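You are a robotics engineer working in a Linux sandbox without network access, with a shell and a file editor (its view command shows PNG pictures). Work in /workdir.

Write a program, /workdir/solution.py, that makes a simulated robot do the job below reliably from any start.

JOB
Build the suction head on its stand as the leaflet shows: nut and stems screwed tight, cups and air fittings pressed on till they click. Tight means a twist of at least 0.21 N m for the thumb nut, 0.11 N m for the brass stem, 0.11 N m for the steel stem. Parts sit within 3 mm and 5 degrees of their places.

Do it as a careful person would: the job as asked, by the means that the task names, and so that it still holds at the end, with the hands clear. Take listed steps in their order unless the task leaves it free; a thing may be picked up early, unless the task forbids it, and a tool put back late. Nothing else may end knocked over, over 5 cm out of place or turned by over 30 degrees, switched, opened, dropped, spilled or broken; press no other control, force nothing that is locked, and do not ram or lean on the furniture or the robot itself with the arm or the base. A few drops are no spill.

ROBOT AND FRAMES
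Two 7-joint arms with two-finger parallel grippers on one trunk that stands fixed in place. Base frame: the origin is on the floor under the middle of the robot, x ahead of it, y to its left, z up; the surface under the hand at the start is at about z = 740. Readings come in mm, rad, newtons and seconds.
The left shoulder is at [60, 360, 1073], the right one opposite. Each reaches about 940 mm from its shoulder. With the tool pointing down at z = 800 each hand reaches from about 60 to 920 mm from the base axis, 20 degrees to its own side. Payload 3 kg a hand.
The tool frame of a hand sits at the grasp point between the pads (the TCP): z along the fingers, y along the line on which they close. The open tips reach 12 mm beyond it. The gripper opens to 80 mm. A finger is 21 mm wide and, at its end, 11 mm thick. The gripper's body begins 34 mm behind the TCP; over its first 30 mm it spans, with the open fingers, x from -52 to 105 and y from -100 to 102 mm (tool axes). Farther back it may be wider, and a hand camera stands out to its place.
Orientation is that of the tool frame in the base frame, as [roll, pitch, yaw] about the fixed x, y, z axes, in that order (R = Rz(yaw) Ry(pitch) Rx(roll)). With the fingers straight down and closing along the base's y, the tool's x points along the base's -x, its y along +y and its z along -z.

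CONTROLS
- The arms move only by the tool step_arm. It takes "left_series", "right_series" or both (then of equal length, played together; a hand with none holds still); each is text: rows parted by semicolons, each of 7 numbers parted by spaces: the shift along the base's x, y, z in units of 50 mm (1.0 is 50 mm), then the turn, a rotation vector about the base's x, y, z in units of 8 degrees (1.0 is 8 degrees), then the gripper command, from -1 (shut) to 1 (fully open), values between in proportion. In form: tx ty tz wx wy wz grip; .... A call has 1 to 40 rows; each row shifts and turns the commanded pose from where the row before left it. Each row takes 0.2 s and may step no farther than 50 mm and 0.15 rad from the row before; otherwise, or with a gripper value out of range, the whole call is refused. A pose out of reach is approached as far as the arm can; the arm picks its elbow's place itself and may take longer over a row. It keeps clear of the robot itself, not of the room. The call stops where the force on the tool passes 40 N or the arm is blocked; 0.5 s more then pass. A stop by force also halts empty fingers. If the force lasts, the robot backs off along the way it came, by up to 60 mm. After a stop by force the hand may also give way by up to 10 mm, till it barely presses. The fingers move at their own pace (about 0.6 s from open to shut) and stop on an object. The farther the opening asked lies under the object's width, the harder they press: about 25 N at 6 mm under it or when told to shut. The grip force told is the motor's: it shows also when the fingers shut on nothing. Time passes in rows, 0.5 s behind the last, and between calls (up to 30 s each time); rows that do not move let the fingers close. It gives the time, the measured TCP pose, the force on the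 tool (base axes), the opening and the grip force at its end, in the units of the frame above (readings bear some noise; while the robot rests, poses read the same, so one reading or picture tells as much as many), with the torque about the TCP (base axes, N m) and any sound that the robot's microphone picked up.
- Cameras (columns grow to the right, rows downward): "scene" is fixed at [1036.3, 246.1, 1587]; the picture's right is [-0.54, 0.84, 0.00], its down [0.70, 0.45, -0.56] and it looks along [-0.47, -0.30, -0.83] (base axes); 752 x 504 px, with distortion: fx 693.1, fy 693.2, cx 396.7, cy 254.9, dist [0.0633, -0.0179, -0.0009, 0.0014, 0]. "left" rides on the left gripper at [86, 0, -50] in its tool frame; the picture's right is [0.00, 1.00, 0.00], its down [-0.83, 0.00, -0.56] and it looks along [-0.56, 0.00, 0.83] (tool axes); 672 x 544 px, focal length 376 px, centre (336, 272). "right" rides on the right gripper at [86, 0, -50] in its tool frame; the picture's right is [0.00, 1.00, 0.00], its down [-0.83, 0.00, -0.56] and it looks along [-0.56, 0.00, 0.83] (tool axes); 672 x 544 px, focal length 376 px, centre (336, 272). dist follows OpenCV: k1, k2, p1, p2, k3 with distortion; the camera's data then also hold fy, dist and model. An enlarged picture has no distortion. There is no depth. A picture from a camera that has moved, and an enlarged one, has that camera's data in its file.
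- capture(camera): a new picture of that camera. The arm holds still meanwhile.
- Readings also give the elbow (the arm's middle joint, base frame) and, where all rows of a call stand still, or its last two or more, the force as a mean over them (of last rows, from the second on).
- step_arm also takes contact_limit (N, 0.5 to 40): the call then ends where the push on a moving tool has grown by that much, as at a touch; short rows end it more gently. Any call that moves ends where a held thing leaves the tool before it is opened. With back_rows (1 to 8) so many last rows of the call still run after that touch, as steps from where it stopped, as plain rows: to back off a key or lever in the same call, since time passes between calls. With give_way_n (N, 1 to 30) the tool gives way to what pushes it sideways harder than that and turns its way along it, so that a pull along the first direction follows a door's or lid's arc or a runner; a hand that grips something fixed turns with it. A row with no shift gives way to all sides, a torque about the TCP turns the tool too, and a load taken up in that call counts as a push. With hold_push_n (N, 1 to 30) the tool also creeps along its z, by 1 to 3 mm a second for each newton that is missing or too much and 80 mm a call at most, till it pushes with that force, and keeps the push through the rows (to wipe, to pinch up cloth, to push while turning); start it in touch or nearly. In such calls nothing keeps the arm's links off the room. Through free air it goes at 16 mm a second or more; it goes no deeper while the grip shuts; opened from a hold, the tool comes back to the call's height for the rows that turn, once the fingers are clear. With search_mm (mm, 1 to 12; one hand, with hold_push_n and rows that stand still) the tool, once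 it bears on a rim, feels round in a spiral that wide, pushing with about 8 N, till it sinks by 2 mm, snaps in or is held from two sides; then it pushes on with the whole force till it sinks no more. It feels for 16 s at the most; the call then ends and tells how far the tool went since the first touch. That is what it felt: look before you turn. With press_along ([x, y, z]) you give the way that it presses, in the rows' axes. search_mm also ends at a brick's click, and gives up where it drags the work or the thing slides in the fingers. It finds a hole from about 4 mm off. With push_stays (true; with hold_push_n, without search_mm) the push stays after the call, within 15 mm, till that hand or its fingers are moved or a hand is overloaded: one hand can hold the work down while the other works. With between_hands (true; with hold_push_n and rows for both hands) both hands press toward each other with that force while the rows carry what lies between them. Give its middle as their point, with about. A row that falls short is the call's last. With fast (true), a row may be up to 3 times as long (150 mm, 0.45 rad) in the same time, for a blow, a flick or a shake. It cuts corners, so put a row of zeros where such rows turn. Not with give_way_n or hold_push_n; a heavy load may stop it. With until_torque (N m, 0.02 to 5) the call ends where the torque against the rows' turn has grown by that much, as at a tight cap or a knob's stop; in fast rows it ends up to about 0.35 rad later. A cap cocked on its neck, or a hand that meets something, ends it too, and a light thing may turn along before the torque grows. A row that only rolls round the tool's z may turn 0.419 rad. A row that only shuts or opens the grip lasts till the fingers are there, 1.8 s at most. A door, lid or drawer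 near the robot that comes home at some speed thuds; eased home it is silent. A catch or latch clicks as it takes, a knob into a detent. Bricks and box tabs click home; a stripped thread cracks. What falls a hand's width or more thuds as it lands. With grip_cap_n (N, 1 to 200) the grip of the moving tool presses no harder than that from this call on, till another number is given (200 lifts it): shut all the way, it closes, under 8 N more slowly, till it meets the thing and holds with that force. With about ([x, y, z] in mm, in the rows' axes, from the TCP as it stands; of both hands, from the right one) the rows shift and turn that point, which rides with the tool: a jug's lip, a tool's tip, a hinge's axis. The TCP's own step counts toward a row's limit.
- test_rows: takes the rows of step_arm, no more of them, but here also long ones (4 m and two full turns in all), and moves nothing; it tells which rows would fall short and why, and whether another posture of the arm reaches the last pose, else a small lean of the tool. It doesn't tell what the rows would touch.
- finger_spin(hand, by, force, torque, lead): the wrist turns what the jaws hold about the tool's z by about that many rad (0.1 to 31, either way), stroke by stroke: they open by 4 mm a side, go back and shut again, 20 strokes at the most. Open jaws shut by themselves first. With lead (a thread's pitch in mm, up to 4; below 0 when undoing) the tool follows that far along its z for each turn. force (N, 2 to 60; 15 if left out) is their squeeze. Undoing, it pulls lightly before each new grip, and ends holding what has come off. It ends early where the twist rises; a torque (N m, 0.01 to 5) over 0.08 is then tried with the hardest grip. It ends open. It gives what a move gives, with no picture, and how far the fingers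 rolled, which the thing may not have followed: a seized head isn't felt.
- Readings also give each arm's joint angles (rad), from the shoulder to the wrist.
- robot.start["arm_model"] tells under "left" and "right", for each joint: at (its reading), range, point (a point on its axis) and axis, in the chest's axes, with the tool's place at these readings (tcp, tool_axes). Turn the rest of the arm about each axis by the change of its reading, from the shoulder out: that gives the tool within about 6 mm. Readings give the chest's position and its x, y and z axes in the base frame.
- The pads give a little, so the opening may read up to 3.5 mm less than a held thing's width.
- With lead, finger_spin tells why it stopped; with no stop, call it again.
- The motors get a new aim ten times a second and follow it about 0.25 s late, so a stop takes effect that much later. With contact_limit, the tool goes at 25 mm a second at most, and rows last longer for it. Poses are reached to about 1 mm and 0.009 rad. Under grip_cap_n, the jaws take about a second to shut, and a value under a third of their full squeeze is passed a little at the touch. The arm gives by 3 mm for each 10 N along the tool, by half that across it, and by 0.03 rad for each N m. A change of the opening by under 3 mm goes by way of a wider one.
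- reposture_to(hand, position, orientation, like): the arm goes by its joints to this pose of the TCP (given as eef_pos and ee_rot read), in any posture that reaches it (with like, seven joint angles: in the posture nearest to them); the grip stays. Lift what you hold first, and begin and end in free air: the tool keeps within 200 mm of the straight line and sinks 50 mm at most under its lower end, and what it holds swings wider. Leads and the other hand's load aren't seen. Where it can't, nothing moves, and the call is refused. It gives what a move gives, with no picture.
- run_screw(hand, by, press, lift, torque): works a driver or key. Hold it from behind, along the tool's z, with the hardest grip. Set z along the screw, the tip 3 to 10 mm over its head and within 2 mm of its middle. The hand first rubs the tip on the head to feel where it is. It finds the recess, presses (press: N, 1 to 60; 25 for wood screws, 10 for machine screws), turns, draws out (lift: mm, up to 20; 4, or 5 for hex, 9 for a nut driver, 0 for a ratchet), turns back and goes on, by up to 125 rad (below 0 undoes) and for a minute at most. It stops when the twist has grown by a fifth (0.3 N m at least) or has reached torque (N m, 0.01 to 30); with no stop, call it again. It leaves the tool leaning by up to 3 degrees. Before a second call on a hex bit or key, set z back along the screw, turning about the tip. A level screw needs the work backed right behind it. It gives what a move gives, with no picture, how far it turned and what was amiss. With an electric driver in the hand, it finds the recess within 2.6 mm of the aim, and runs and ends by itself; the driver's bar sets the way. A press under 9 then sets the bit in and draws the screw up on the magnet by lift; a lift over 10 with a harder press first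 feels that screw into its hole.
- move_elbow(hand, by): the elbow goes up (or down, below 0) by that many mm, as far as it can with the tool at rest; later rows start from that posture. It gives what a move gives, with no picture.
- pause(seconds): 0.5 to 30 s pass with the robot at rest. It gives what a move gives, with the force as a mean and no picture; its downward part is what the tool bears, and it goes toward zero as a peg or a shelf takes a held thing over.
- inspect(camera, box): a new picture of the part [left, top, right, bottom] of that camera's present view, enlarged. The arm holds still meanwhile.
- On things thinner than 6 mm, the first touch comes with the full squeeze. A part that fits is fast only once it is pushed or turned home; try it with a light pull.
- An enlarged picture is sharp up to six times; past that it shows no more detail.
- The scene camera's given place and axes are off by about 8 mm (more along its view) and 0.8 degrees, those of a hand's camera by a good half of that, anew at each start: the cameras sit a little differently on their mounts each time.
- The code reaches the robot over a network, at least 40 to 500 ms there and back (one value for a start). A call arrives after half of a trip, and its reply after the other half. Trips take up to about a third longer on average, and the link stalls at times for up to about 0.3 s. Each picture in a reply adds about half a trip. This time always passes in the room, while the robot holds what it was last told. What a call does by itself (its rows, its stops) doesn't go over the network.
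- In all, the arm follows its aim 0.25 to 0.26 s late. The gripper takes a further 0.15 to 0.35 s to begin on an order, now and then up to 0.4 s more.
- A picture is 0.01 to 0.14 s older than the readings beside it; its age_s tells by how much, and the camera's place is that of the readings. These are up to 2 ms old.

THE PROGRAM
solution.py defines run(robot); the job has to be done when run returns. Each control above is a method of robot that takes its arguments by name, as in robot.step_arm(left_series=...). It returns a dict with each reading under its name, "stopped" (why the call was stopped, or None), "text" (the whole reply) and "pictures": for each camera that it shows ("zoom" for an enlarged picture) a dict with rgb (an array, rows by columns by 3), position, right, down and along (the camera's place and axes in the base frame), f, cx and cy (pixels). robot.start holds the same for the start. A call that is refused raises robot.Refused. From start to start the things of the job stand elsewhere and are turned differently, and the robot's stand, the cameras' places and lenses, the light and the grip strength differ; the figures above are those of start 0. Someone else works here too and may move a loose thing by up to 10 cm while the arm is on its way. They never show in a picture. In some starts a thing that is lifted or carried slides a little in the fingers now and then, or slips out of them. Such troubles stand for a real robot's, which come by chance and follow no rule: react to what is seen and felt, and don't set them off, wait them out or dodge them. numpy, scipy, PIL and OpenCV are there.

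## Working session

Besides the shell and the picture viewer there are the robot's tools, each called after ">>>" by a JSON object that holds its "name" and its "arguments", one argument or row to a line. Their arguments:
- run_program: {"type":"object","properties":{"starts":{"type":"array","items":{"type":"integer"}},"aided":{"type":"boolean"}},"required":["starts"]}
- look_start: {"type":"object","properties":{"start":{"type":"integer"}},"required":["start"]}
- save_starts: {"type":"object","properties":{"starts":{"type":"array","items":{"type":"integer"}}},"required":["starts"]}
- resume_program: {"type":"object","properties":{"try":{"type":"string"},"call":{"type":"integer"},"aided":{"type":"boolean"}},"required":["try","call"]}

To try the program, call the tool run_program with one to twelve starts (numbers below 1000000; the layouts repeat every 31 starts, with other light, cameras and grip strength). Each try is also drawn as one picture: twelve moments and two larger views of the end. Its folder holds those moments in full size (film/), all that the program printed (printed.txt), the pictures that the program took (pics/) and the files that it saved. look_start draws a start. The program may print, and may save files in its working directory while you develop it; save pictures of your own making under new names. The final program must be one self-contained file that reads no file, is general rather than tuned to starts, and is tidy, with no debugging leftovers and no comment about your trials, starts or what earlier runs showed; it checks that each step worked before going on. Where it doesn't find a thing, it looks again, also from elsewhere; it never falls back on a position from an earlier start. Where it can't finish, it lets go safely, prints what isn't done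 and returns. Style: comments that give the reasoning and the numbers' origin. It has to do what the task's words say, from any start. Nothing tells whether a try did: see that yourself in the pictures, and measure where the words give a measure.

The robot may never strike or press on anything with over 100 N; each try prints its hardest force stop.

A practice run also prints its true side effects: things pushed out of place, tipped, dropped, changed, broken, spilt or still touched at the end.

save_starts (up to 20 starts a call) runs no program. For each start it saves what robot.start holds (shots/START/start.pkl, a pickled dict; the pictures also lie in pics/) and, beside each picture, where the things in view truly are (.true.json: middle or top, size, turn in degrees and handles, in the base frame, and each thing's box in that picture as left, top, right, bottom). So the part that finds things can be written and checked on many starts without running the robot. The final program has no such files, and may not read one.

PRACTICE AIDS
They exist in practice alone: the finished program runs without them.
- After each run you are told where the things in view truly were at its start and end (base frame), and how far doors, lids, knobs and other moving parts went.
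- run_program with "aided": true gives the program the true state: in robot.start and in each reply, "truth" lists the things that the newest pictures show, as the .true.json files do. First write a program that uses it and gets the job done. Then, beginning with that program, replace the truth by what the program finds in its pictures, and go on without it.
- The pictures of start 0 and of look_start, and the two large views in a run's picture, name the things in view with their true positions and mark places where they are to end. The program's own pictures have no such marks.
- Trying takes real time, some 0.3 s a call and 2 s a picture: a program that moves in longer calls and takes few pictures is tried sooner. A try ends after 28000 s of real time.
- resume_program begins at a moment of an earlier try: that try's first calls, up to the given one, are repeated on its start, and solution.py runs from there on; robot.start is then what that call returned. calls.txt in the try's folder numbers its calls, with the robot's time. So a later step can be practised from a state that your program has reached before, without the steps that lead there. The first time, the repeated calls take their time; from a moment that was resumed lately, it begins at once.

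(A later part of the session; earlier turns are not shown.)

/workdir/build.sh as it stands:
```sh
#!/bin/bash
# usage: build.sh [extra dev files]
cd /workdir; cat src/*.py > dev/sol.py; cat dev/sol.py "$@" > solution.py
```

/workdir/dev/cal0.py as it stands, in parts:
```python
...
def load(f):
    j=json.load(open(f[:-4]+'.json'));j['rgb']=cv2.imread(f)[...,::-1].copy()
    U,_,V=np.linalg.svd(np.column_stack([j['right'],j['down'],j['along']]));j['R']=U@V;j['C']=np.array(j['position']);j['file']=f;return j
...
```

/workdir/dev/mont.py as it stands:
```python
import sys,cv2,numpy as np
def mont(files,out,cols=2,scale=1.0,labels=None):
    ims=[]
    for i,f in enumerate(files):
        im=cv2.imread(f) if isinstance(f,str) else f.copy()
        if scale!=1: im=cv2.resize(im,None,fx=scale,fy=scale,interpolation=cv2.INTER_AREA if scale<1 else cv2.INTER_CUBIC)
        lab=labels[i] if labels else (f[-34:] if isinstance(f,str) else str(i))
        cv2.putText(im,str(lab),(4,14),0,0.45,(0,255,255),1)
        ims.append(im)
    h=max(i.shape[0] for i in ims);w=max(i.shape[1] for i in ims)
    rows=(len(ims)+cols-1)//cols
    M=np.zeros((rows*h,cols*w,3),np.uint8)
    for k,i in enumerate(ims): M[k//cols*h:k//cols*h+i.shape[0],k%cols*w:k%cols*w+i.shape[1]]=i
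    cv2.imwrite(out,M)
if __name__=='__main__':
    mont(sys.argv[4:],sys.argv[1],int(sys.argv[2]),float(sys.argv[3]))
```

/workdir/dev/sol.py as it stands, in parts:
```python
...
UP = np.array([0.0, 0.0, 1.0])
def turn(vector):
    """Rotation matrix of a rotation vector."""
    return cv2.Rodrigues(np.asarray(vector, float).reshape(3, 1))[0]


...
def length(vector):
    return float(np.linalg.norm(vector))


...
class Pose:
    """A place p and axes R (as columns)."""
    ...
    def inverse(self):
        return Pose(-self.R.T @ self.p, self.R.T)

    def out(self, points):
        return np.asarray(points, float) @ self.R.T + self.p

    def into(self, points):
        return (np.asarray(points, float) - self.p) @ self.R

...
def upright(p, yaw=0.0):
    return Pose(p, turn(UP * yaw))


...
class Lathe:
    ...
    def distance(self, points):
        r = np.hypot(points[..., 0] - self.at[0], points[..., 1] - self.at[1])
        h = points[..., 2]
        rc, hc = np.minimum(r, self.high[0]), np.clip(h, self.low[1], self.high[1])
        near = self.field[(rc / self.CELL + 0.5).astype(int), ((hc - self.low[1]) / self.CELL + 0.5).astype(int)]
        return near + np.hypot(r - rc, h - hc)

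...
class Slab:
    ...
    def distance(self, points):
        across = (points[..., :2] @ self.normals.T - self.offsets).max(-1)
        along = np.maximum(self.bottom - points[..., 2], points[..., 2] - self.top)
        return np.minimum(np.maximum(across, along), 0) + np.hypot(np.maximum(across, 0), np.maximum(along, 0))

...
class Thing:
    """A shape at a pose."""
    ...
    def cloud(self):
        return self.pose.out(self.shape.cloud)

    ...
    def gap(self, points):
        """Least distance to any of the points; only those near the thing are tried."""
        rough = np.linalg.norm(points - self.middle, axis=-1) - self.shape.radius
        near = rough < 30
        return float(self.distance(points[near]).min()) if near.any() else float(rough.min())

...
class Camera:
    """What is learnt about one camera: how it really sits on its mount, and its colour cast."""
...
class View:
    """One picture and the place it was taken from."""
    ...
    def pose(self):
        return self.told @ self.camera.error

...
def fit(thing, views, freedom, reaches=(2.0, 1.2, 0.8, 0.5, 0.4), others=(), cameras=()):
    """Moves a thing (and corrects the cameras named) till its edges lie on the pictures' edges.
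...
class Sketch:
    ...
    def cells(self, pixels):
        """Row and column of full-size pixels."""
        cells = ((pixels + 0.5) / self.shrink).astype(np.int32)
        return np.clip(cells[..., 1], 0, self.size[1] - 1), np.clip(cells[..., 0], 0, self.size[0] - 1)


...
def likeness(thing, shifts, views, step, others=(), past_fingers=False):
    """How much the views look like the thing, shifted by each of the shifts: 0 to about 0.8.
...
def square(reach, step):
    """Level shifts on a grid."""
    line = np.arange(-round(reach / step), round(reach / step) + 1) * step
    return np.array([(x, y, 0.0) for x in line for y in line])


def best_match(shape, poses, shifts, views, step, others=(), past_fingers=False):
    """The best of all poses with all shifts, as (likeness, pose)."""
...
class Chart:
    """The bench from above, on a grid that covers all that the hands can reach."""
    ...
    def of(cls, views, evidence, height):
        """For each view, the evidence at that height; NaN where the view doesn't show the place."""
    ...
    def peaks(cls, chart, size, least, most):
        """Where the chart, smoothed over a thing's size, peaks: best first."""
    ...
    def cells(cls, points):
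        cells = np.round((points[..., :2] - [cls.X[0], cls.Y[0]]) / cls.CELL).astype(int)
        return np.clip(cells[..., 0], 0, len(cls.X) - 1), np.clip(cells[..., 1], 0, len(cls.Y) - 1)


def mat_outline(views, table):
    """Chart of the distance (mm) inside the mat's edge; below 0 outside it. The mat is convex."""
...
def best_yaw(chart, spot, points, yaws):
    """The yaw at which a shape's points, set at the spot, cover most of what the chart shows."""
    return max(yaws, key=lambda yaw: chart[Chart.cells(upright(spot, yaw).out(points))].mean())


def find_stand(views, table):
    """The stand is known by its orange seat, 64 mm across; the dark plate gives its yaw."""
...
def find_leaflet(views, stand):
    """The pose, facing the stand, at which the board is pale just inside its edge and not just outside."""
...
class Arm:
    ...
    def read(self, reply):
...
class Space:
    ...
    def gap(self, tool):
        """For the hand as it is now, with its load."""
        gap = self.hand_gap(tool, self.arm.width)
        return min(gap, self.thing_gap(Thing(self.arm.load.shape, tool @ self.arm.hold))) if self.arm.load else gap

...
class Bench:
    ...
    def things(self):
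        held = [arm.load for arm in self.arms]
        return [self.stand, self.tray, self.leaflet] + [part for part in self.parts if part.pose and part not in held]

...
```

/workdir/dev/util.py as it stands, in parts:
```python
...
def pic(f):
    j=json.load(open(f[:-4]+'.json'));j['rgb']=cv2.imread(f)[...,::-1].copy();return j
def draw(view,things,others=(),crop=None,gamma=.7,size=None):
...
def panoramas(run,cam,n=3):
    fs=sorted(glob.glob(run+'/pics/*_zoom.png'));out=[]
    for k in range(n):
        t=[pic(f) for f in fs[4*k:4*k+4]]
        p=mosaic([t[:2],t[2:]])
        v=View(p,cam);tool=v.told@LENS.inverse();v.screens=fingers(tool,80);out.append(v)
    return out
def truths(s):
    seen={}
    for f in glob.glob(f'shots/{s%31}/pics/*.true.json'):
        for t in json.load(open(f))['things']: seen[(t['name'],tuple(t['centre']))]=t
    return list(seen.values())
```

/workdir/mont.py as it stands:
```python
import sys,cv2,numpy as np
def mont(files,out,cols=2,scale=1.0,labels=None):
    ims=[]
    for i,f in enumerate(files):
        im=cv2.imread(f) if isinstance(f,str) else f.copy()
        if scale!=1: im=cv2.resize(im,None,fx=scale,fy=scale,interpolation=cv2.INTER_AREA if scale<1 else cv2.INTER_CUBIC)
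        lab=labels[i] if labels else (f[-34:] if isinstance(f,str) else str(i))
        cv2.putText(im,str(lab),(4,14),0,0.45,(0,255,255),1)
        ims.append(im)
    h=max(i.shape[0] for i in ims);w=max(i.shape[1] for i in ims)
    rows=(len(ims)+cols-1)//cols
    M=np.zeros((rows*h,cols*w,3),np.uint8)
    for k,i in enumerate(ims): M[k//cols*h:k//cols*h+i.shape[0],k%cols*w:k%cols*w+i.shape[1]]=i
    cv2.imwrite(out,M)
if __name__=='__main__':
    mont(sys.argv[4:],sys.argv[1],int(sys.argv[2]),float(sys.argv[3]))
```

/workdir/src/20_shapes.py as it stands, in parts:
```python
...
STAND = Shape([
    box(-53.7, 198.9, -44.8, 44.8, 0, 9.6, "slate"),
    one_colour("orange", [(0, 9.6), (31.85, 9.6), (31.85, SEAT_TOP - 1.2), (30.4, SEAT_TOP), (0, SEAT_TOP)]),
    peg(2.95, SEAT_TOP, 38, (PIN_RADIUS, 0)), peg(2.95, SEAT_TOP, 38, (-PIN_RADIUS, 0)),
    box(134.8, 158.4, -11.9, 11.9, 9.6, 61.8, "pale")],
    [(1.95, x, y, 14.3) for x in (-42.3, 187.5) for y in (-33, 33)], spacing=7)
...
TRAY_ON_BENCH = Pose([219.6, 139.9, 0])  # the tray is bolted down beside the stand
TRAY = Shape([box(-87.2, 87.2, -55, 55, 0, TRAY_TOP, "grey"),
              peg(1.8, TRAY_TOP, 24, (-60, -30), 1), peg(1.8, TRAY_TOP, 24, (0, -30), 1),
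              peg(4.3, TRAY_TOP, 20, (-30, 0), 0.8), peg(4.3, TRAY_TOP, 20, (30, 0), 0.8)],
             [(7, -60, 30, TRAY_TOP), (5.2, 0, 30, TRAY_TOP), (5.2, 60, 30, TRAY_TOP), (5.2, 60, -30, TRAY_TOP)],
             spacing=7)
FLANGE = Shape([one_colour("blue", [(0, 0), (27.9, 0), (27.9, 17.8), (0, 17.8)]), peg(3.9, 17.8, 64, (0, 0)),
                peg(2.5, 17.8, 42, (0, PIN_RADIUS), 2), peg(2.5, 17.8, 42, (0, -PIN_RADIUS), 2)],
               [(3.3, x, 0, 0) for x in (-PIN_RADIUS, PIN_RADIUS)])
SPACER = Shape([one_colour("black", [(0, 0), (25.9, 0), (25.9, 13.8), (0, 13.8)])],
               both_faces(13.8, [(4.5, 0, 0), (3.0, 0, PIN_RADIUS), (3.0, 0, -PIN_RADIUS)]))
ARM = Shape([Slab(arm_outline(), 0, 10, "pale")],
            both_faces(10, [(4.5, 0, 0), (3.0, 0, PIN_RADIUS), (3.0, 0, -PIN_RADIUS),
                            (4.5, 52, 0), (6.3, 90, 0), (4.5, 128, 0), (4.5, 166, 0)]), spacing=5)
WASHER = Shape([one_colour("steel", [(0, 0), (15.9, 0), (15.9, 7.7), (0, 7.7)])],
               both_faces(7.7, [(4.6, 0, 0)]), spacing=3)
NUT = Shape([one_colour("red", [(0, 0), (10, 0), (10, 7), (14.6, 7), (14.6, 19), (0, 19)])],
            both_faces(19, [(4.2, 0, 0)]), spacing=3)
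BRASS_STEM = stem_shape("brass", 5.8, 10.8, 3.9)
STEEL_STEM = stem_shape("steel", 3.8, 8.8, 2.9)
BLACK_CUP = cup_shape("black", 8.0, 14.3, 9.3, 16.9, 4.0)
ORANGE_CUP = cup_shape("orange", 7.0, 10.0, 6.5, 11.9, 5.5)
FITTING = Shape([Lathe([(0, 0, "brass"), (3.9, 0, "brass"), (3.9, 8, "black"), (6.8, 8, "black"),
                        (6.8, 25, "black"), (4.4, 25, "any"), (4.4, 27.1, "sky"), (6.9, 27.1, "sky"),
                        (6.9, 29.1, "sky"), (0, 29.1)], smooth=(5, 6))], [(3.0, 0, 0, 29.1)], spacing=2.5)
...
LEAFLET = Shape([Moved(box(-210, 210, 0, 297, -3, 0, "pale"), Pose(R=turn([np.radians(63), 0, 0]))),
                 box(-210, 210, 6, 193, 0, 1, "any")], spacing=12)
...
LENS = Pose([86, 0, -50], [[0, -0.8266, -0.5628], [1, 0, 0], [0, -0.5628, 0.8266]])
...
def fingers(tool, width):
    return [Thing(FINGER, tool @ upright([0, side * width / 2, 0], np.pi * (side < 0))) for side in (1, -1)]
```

View /workdir/v/a.png

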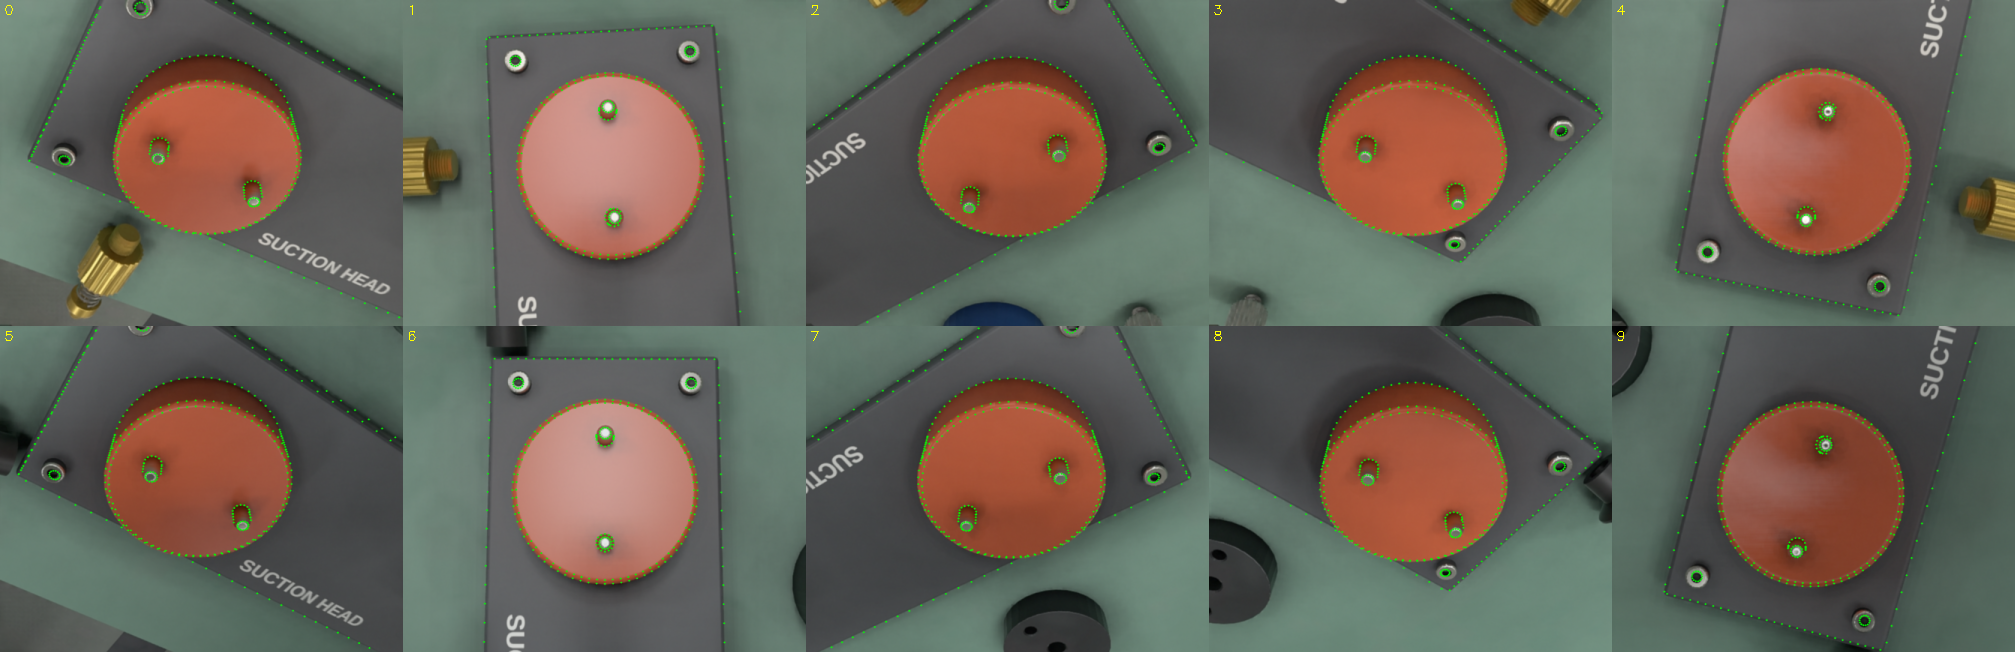

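```bash
cd /workdir && cat > src/25_parts.py <<'E'
class Part(Thing):
    """A loose part. Its pose is None while it isn't known.

    seat: where its foot belongs, from the middle of the stand's seat at table height.
    cue: the colour by which it is spotted, and that patch's height and size.
    period: the turn about its axis after which it is the same again; 0 for any turn.
    topples: the tilts (degrees) at which it can lie, other than upright."""

    def __init__(self, name, shape, seat, cue, period=0.0, topples=()):
        super().__init__(shape, None)
        self.name, self.seat, self.cue, self.period = name, Pose(seat), cue, period
        self.topples = np.radians(topples)
        self.done = False

    def resting(self, spot, yaw, tilt=0.0):
        """Its pose with its middle over a spot and its lowest point at the spot's height."""
        axes = turn(UP * yaw) @ turn([0, tilt, 0])
        middle = axes @ self.shape.middle
        return Pose(spot - [middle[0], middle[1], (self.shape.cloud @ axes[2]).min()], axes)

    def standing(self, spot, step=0.2):
        return [self.resting(spot, yaw) for yaw in (np.arange(0, self.period, step) if self.period else [0.0])]

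    def toppled(self, spot):
        return [self.resting(spot, yaw, tilt) for tilt in self.topples
                for yaw in (np.arange(18) * np.pi / 9 if tilt < 3.1 else [0.0])]


def parts_of_the_job():
    """In the leaflet's order. Each lies on the one before; threads and spigots go into the arm, 72 mm up."""
    return [
        Part("tool flange", FLANGE, (0, 0, 30), ("blue", 14, 50), np.pi),
        Part("spacer", SPACER, (0, 0, 48), ("black", 10, 46), np.pi),
        Part("tool arm", ARM, (0, 0, 62), ("pale", 10, 40), 2 * np.pi),
        Part("washer", WASHER, (0, 0, 72), ("steel", 7, 28)),
        Part("thumb nut", NUT, (0, 0, 80), ("red", 15, 26), 0, (180,)),
        Part("brass stem", BRASS_STEM, (90, 0, 64.3), ("brass", 15, 22), 0, (90,)),
        Part("steel stem", STEEL_STEM, (166, 0, 64.3), ("steel", 13, 18), 0, (90,)),
        Part("black cup", BLACK_CUP, (90, 0, 117), ("black", 18, 26), 0, (68, 180)),
        Part("orange cup", ORANGE_CUP, (166, 0, 117), ("orange", 17, 20), 0, (80, 180)),
        Part("inner air fitting", FITTING, (52, 0, 64), ("sky", 28, 12), 0, (90, 180)),
        Part("outer air fitting", FITTING, (128, 0, 64), ("sky", 28, 12), 0, (90, 180))]


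E
cat > src/37_finder.py <<'E'
def heights_of(things, table):
    """Chart of the height of what a part could lie on."""
    chart = np.full(Chart.GRID.shape[:2], table)
    for thing in things:
        tops = np.full(chart.shape, table)
        np.maximum.at(tops, Chart.cells(thing.cloud), thing.cloud[:, 2])
        chart = np.maximum(chart, ndimage.grey_opening(ndimage.grey_closing(tops, 5), 4))
    return chart


class Finder:
    """Looks for parts in a set of views, among things that are known already."""

    SURE = 0.42  # a likeness that only the part itself reaches

    def __init__(self, views, known, table, region):
        self.views, self.known, self.table = views, known, table
        self.floor = heights_of([thing for thing in known if thing.shape is not LEAFLET], table)
        self.region = region & (self.floor < table + 20)
        for thing in known:
            if thing.shape is LEAFLET:
                local = thing.pose.into(Chart.GRID)
                self.region &= (np.abs(local[..., 0]) > 210) | (local[..., 1] < 0) | (local[..., 1] > 260)

    def spots(self, part):
        """Likely places: patches of its colour on the bare mat and on the fixtures, and unexplained things."""
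        colour, height, size = part.cue
        bare = ndimage.maximum_filter(self.floor, 5) < self.table + 2
        patch = Chart.colour(self.views, colour, self.floor + height)
        odd = 1 - Chart.of(self.views, lambda drawn: drawn.colours["mat"], self.table + 8).max(0).filled(1)
        spots = Chart.peaks(patch * self.region * bare, size, 0.12, 4)
        spots += Chart.peaks(patch * self.region * ~bare, size, 0.12, 3)
        if len(part.topples):
            spots += Chart.peaks(Chart.colour(self.views, colour, self.floor + 7) * self.region, size, 0.05, 3)
        return spots + Chart.peaks(odd * self.region * bare, size, 0.3, 6)

    def match(self, part, poses, spot, reach):
        """The best of the poses round a spot, on any of the surfaces there."""
        shifts = square(reach, 3)
        under = np.unique(np.round(self.floor[Chart.cells(spot + square(reach, 6))] / 3) * 3)
        shifts = np.concatenate([shifts + UP * z for z in under[under < self.table + 20]] or [shifts + UP * self.table])
        near = [thing for thing in self.known if thing.shape is not LEAFLET
                and thing.distance(spot + UP * (self.table + 30)) < 50]
        rough = Thing(part.shape, best_match(part.shape, poses, shifts, self.views, 3.5)[1] or poses[0])
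        leaning = 0.15 * (rough.pose.tilt > 0.1)
        fit(rough, self.views, [3, 3, 1.5, leaning, leaning, 0.2], (3, 2, 1.2), near)
        if any(thing.gap(rough.cloud) < -4 for thing in self.known) or not self.region[Chart.cells(rough.middle)]:
            return 0.0, rough.pose
        return float(likeness(rough, np.zeros((1, 3)), self.views, 1.5, near)[0]), rough.pose

    def search(self, part):
        """The likeliest pose, as (likeness, pose)."""
        spots, found = self.spots(part), [(0.0, None)]
        for poses, reach in ((part.standing, 12), (part.toppled, 21)):
            for spot in spots:
                if part.shape is ARM:
                    chart = Chart.colour(self.views, "pale", self.table + 10) * (self.floor < self.table + 2)
                    yaw = best_yaw(chart, spot, ARM.points, np.radians(np.arange(0, 360, 2)))
                    tries = [upright(spot, yaw + more) for more in (-0.04, 0, 0.04)]
                else:
                    tries = poses(spot)
                if tries:
                    found.append(self.match(part, tries, spot, reach))
            if not len(part.topples):
                break
        self.found = found
        return max(found, key=lambda match: match[0])


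E
./build.sh; cat > dev/t6.py <<'E'
from util import *
import os
def truth_of(s):
    T={}
    for t in truths(s):
        n={'thick washer':'washer'}.get(t['name'],t['name'])
        if n=='suction cup': n='black cup' if max(t['size'])>30 else 'orange cup'
        T.setdefault(n,[]).append(t)
    return T
def setup(run):
    cam=Camera();V=panoramas(run,cam)
    cam.cast=np.median([c for c in map(mat_colour,(v.rgb for v in V)) if c is not None],axis=0)
    f='dev/cache_'+os.path.basename(run)+'.pkl'
    if not os.path.exists(f):
        st=find_stand(V,740)
        fit(st,V,[15,15,4,0,0,.1],(10,7,5,3,2,1.5,1),cameras=[cam])
        N=[View(pic(g),cam) for g in sorted(glob.glob(run+'/pics/*_zoom.png'))[12:17]]
        for v in N: v.screens=fingers(v.told@LENS.inverse(),80)
        fit(st,V+N,[5,5,4,0,0,.02],(2,1.5,1,.7,.5,.4),cameras=[cam])
        lf=find_leaflet(V,st);fit(lf,V,[15,15,0,0,0,.1],(16,12,8,5,3,2))
        pickle.dump((st.pose,lf.pose,cam.error),open(f,'wb'))
    a,b,cam.error=pickle.load(open(f,'rb'))
    return V,[Thing(STAND,a),Thing(TRAY,a@TRAY_ON_BENCH),Thing(LEAFLET,b)],a.p[2]
if __name__=='__main__':
  for run in sys.argv[1:]:
    s=int(run.split('start')[1]);V,known,table=setup(run);t0=time.time()
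    mat=mat_outline(V,table);P=parts_of_the_job();T=truth_of(s);out=f'{s}:'
    for k in (2,0,1,4,5,8,9,10,7,6,3):
        p=P[k];F=Finder(V,known,table,mat>-10);sc,pose=F.search(p)
        ts=T['air fitting' if 'fitting' in p.name else p.name]
        err=lambda q:min(length(q.out(p.shape.middle*[1,1,0]+[0,0,p.shape.cloud[:,2].max()/2])-t['centre']) for t in ts)
        false=max([a for a,q in F.found if q and err(q)>15],default=0)
        out+=f' {p.name[:3]+p.name.split()[-1][:2]} {sc:.2f}/{false:.2f}'
        if pose:
            p.pose=pose;known.append(p);e=err(pose);t=min(ts,key=lambda t:length(p.middle-t['centre']))
            if e>3 or abs(np.degrees(pose.tilt)-t['tilt'])>8: out+=f'[!e{e:.0f} tilt {np.degrees(pose.tilt):.0f}/{t["tilt"]}]'
        else: out+='[!!]'
    print(out,f'{time.time()-t0:.0f}s',flush=True)
    cv2.imwrite(f'v/f{s}.png',np.hstack([draw(v,known[3:],known[:2],gamma=1) for v in V]))
E
(python3 dev/t6.py runs/009_start* runs/010_start3 > /tmp/a.txt 2>&1 &  python3 dev/t6.py runs/010_start{6,7,12,15,29} > /tmp/b.txt 2>&1; wait; cat /tmp/a.txt /tmp/b.txt)
```

```text
Still running in the background as job /tmp/bash_jobs.1000/b1b982b328b2 (pid 2339).
```

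```bash
cat /tmp/a.txt /tmp/b.txt; top -bn1 | head -12; env | grep -i thread
```

```text
0: tooar 0.16/0.16[!e22 tilt 0/0] toofl 0.53/0.09 spasp 0.19/0.19[!e16 tilt 0/0] thunu 0.41/0.11[!e5 tilt 0/0] brast 0.26/0.20[!e7 tilt 0/0] oracu 0.29/0.06[!e13 tilt 81/80] innfi 0.26/0.26[!e444 tilt 100/0] outfi 0.25/0.25[!e443 tilt 87/0] blacu 0.33/0.28[!e6 tilt 0/0] stest 0.33/0.33[!e289 tilt 90/0] waswa 0.31/0.30[!e11 tilt 0/0] 119s
10: tooar 0.22/0.22[!e115 tilt 0/0] toofl 0.47/0.24[!e4 tilt 0/0] spasp 0.24/0.21[!e10 tilt 0/0] thunu 0.66/0.09[!e3 tilt 0/0] brast 0.24/0.20[!e15 tilt 0/0] oracu 0.67/0.17[!e5 tilt 0/0] innfi 0.20/0.20[!e680 tilt 92/0] outfi 0.20/0.20[!e668 tilt 91/0] blacu 0.35/0.26[!e7 tilt 66/67] stest 0.27/0.27[!e347 tilt 90/0] waswa 0.40/0.40[!e128 tilt 0/0] 115s
23: tooar 0.21/0.21[!e12 tilt 0/0] toofl 0.32/0.06[!e10 tilt 0/0] spasp 0.29/0.16[!e7 tilt 0/0] thunu 0.49/0.09[!e10 tilt 178/0] brast 0.25/0.25[!e29 tilt 0/90] oracu 0.32/0.07[!e6 tilt 0/80] innfi 0.48/0.24[!e3 tilt 0/0] outfi 0.24/0.24[!e516 tilt 86/0] blacu 0.57/0.21 stest 0.32/0.32[!e354 tilt 92/0] waswa 0.24/0.24[!e614 tilt 0/0] 104s
5: tooar 0.22/0.21[!e8 tilt 0/0] toofl 0.54/0.26[!e4 tilt 0/0] spasp 0.30/0.17[!e6 tilt 0/0] thunu 0.33/0.21[!e5 tilt 178/0] brast 0.21/0.06[!e7 tilt 0/0] oracu 0.45/0.08[!e11 tilt 0/0] innfi 0.30/0.30[!e340 tilt 0/0] outfi 0.22/0.21[!e6 tilt 0/0] blacu 0.29/0.29[!e214 tilt 0/0] stest 0.33/0.33[!e479 tilt 86/0] waswa 0.28/0.28[!e510 tilt 0/0] 104s
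6: tooar 0.20/0.20[!e17 tilt 0/0] toofl 0.51/0.09 spasp 0.17/0.17[!e506 tilt 0/0] thunu 0.48/0.05[!e5 tilt 172/0] brast 0.26/0.14[!e6 tilt 0/0] oracu 0.70/0.06 innfi 0.23/0.23[!e407 tilt 89/0] outfi 0.18/0.18[!e403 tilt 0/0] blacu 0.32/0.25[!e4 tilt 0/0] stest 0.39/0.39[!e416 tilt 92/90] waswa 0.38/0.38[!e605 tilt 0/0] 98s
7: tooar 0.21/0.16[!e8 tilt 0/0] toofl 0.32/0.08[!e7 tilt 0/0] spasp 0.20/0.20[!e12 tilt 0/0] thunu 0.40/0.05[!e2 tilt 171/0] brast 0.17/0.17[!e20 tilt 0/90] oracu 0.68/0.06 innfi 0.20/0.20[!e689 tilt 0/0] outfi 0.19/0.19[!e690 tilt 0/0] blacu 0.39/0.31[!e4 tilt 0/0] stest 0.35/0.35[!e662 tilt 92/0] waswa 0.47/0.27 105s
12: tooar 0.20/0.17[!e10 tilt 0/0] toofl 0.37/0.04 spasp 0.19/0.19[!e17 tilt 0/0] thunu 0.65/0.09 brast 0.27/0.27[!e26 tilt 0/90] oracu 0.69/0.08 innfi 0.52/0.17 outfi 0.51/0.17 blacu 0.24/0.24[!e437 tilt 65/0] stest 0.58/0.25 waswa 0.25/0.25[!e403 tilt 0/0] 121s
15: tooar 0.22/0.22[!e15 tilt 0/0] toofl 0.24/0.04[!e15 tilt 0/0] spasp 0.19/0.19[!e15 tilt 0/0] thunu 0.70/0.09 brast 0.31/0.11[!e6 tilt 0/0] oracu 0.69/0.28 innfi 0.48/0.15 outfi 0.45/0.15 blacu 0.42/0.19 stest 0.33/0.33[!e626 tilt 89/0] waswa 0.61/0.30 93s
29: tooar 0.19/0.19[!e17 tilt 0/0] toofl 0.53/0.12 spasp 0.23/0.23[!e671 tilt 0/0] thunu 0.34/0.05[!e4 tilt 174/0] brast 0.23/0.17[!e6 tilt 0/0] oracu 0.27/0.05[!e11 tilt 0/80] innfi 0.24/0.24[!e565 tilt 90/0] outfi 0.24/0.24[!e560 tilt 93/0] blacu 0.32/0.30[!e13 tilt 66/146] stest 0.27/0.27[!e696 tilt 0/0] waswa 0.33/0.33[!e676 tilt 0/0] 100s
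top - 09:06:08 up 59 min,  0 users,  load average: 1.99, 1.91, 1.18
Tasks: 76 total, 2 running, 74 sleep, 0 d-sleep, 0 stopped, 0 zombie
%Cpu(s): 52.4 us,  0.0 sy,  0.0 ni, 45.2 id,  0.0 wa,  0.0 hi,  0.0 si,  2.4 st 
MiB Mem :   3987.3 total,   2452.1 free,   1385.9 used,    368.9 buff/cache     
MiB Swap:      0.0 total,      0.0 free,      0.0 used.   2601.4 avail Mem 

  PID USER      PR  NI    VIRT    RES    SHR S  %CPU  %MEM     TIME+ COMMAND
 2348 agent     20   0 1543236   1.0g  50744 R  98.2  26.6   9:26.95 python3.13
 1846 root      20   0       0      0      0 I   4.9   0.0   0:07.89 kdamond.0
    1 root      10 -10   67584  13208   9972 S   0.0   0.3   0:25.23 process_a+
    2 root      20   0       0      0      0 S   0.0   0.0   0:00.00 kthreadd
    3 root      20   0       0      0      0 S   0.0   0.0   0:00.00 pool_work+
```

```bash
cd /workdir && pkill -f t6.py; python3 - <<'E'
s=open('src/37_finder.py').read()
s=s.replace('''        under = np.unique(np.round(self.floor[Chart.cells(spot + square(reach, 6))] / 3) * 3)
        shifts = np.concatenate([shifts + UP * z for z in under[under < self.table + 20]] or [shifts + UP * self.table])
''','''        under = np.unique(np.round((self.floor[Chart.cells(spot + square(reach, 6))] - self.table) / 5) * 5)
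        shifts = np.concatenate([shifts + UP * z for z in under[under < 20]] or [shifts])
''').replace("thing.distance(spot + UP * (self.table + 30))","thing.distance(spot + UP * 30)")
s=s.replace("spots, found = self.spots(part), [(0.0, None)]","spots, found = [spot + UP * self.table for spot in self.spots(part)], [(0.0, None)]")
open('src/37_finder.py','w').write(s)
E
./build.sh; timeout 500 python3 -m cProfile -o /tmp/p.prof dev/t6.py runs/009_start0; python3 -c "
import pstats;pstats.Stats('/tmp/p.prof').sort_stats('cumtime').print_stats(22)" | cut -c1-150 | tail -26
cat > dev/t7.py <<'E'
from t6 import *
ims=[]
for run in sys.argv[1:]:
    V,known,table=setup(run)
    mat=mat_outline(V,table)
    m=Chart.of(V,lambda d:d.colours['mat'],table)
    fl=heights_of(known[:2],table)
    im=np.dstack([(mat>0)*.4+(fl-table)/60,m.max(0).filled(0),m.mean(0).filled(0)])
    ims.append((np.clip(im,0,1)*255).astype('u1'))
mont(ims,'v/a.png',4,.8)
E
python3 dev/t7.py runs/009_start* runs/010_start{6,7,15,29}
```

```text
0: tooar 0.35/0.28[!e7 tilt 0/0] toofl 0.62/0.15 spasp 0.60/0.18 thunu 0.64/0.11 brast 0.50/0.26 oracu 0.57/0.06 innfi 0.24/0.24[!e452 tilt 96/0] outfi 0.26/0.26[!e434 tilt 88/0] blacu 0.56/0.40 stest 0.39/0.39[!e282 tilt 93/0] waswa 0.67/0.35 108s

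   ncalls  tottime  percall  cumtime  percall filename:lineno(function)
    397/1    0.012    0.000  111.662  111.662 {built-in method builtins.exec}
        1    0.006    0.006  111.662  111.662 dev/t6.py:1(<module>)
       11    0.019    0.002  103.395    9.400 /workdir/dev/sol.py:835(search)
      236    0.057    0.000   93.850    0.398 /workdir/dev/sol.py:821(match)
     2302    6.480    0.003   72.165    0.031 /workdir/dev/sol.py:643(likeness)
      236    0.057    0.000   63.175    0.268 /workdir/dev/sol.py:681(best_match)
    11975    0.543    0.000   50.272    0.004 /workdir/dev/sol.py:308(in_sight)
    18509   13.616    0.001   49.521    0.003 /workdir/dev/sol.py:290(hides)
     7087    1.096    0.000   49.345    0.007 /workdir/dev/sol.py:485(outline)
   236693    0.477    0.000   33.277    0.000 /workdir/dev/sol.py:281(distance)
   236708    1.511    0.000   30.004    0.000 /workdir/dev/sol.py:260(distance)
      236    0.537    0.002   20.669    0.088 /workdir/dev/sol.py:529(fit)
   311292   15.256    0.000   20.587    0.000 /workdir/dev/sol.py:157(distance)
     7102    0.112    0.000   11.980    0.002 /workdir/dev/sol.py:263(edges)
     7934    2.393    0.000   11.709    0.001 /workdir/dev/sol.py:164(edges)
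       43    1.793    0.042    9.281    0.216 /workdir/dev/sol.py:698(of)
    54290    1.979    0.000    8.015    0.000 /workdir/dev/sol.py:120(segment)
   473548    7.975    0.000    7.975    0.000 {method 'reduce' of 'numpy.ufunc' objects}
     7035    0.091    0.000    7.846    0.001 /workdir/dev/sol.py:635(sketch)
       16    2.767    0.173    7.457    0.466 /workdir/dev/sol.py:595(__init__)
```

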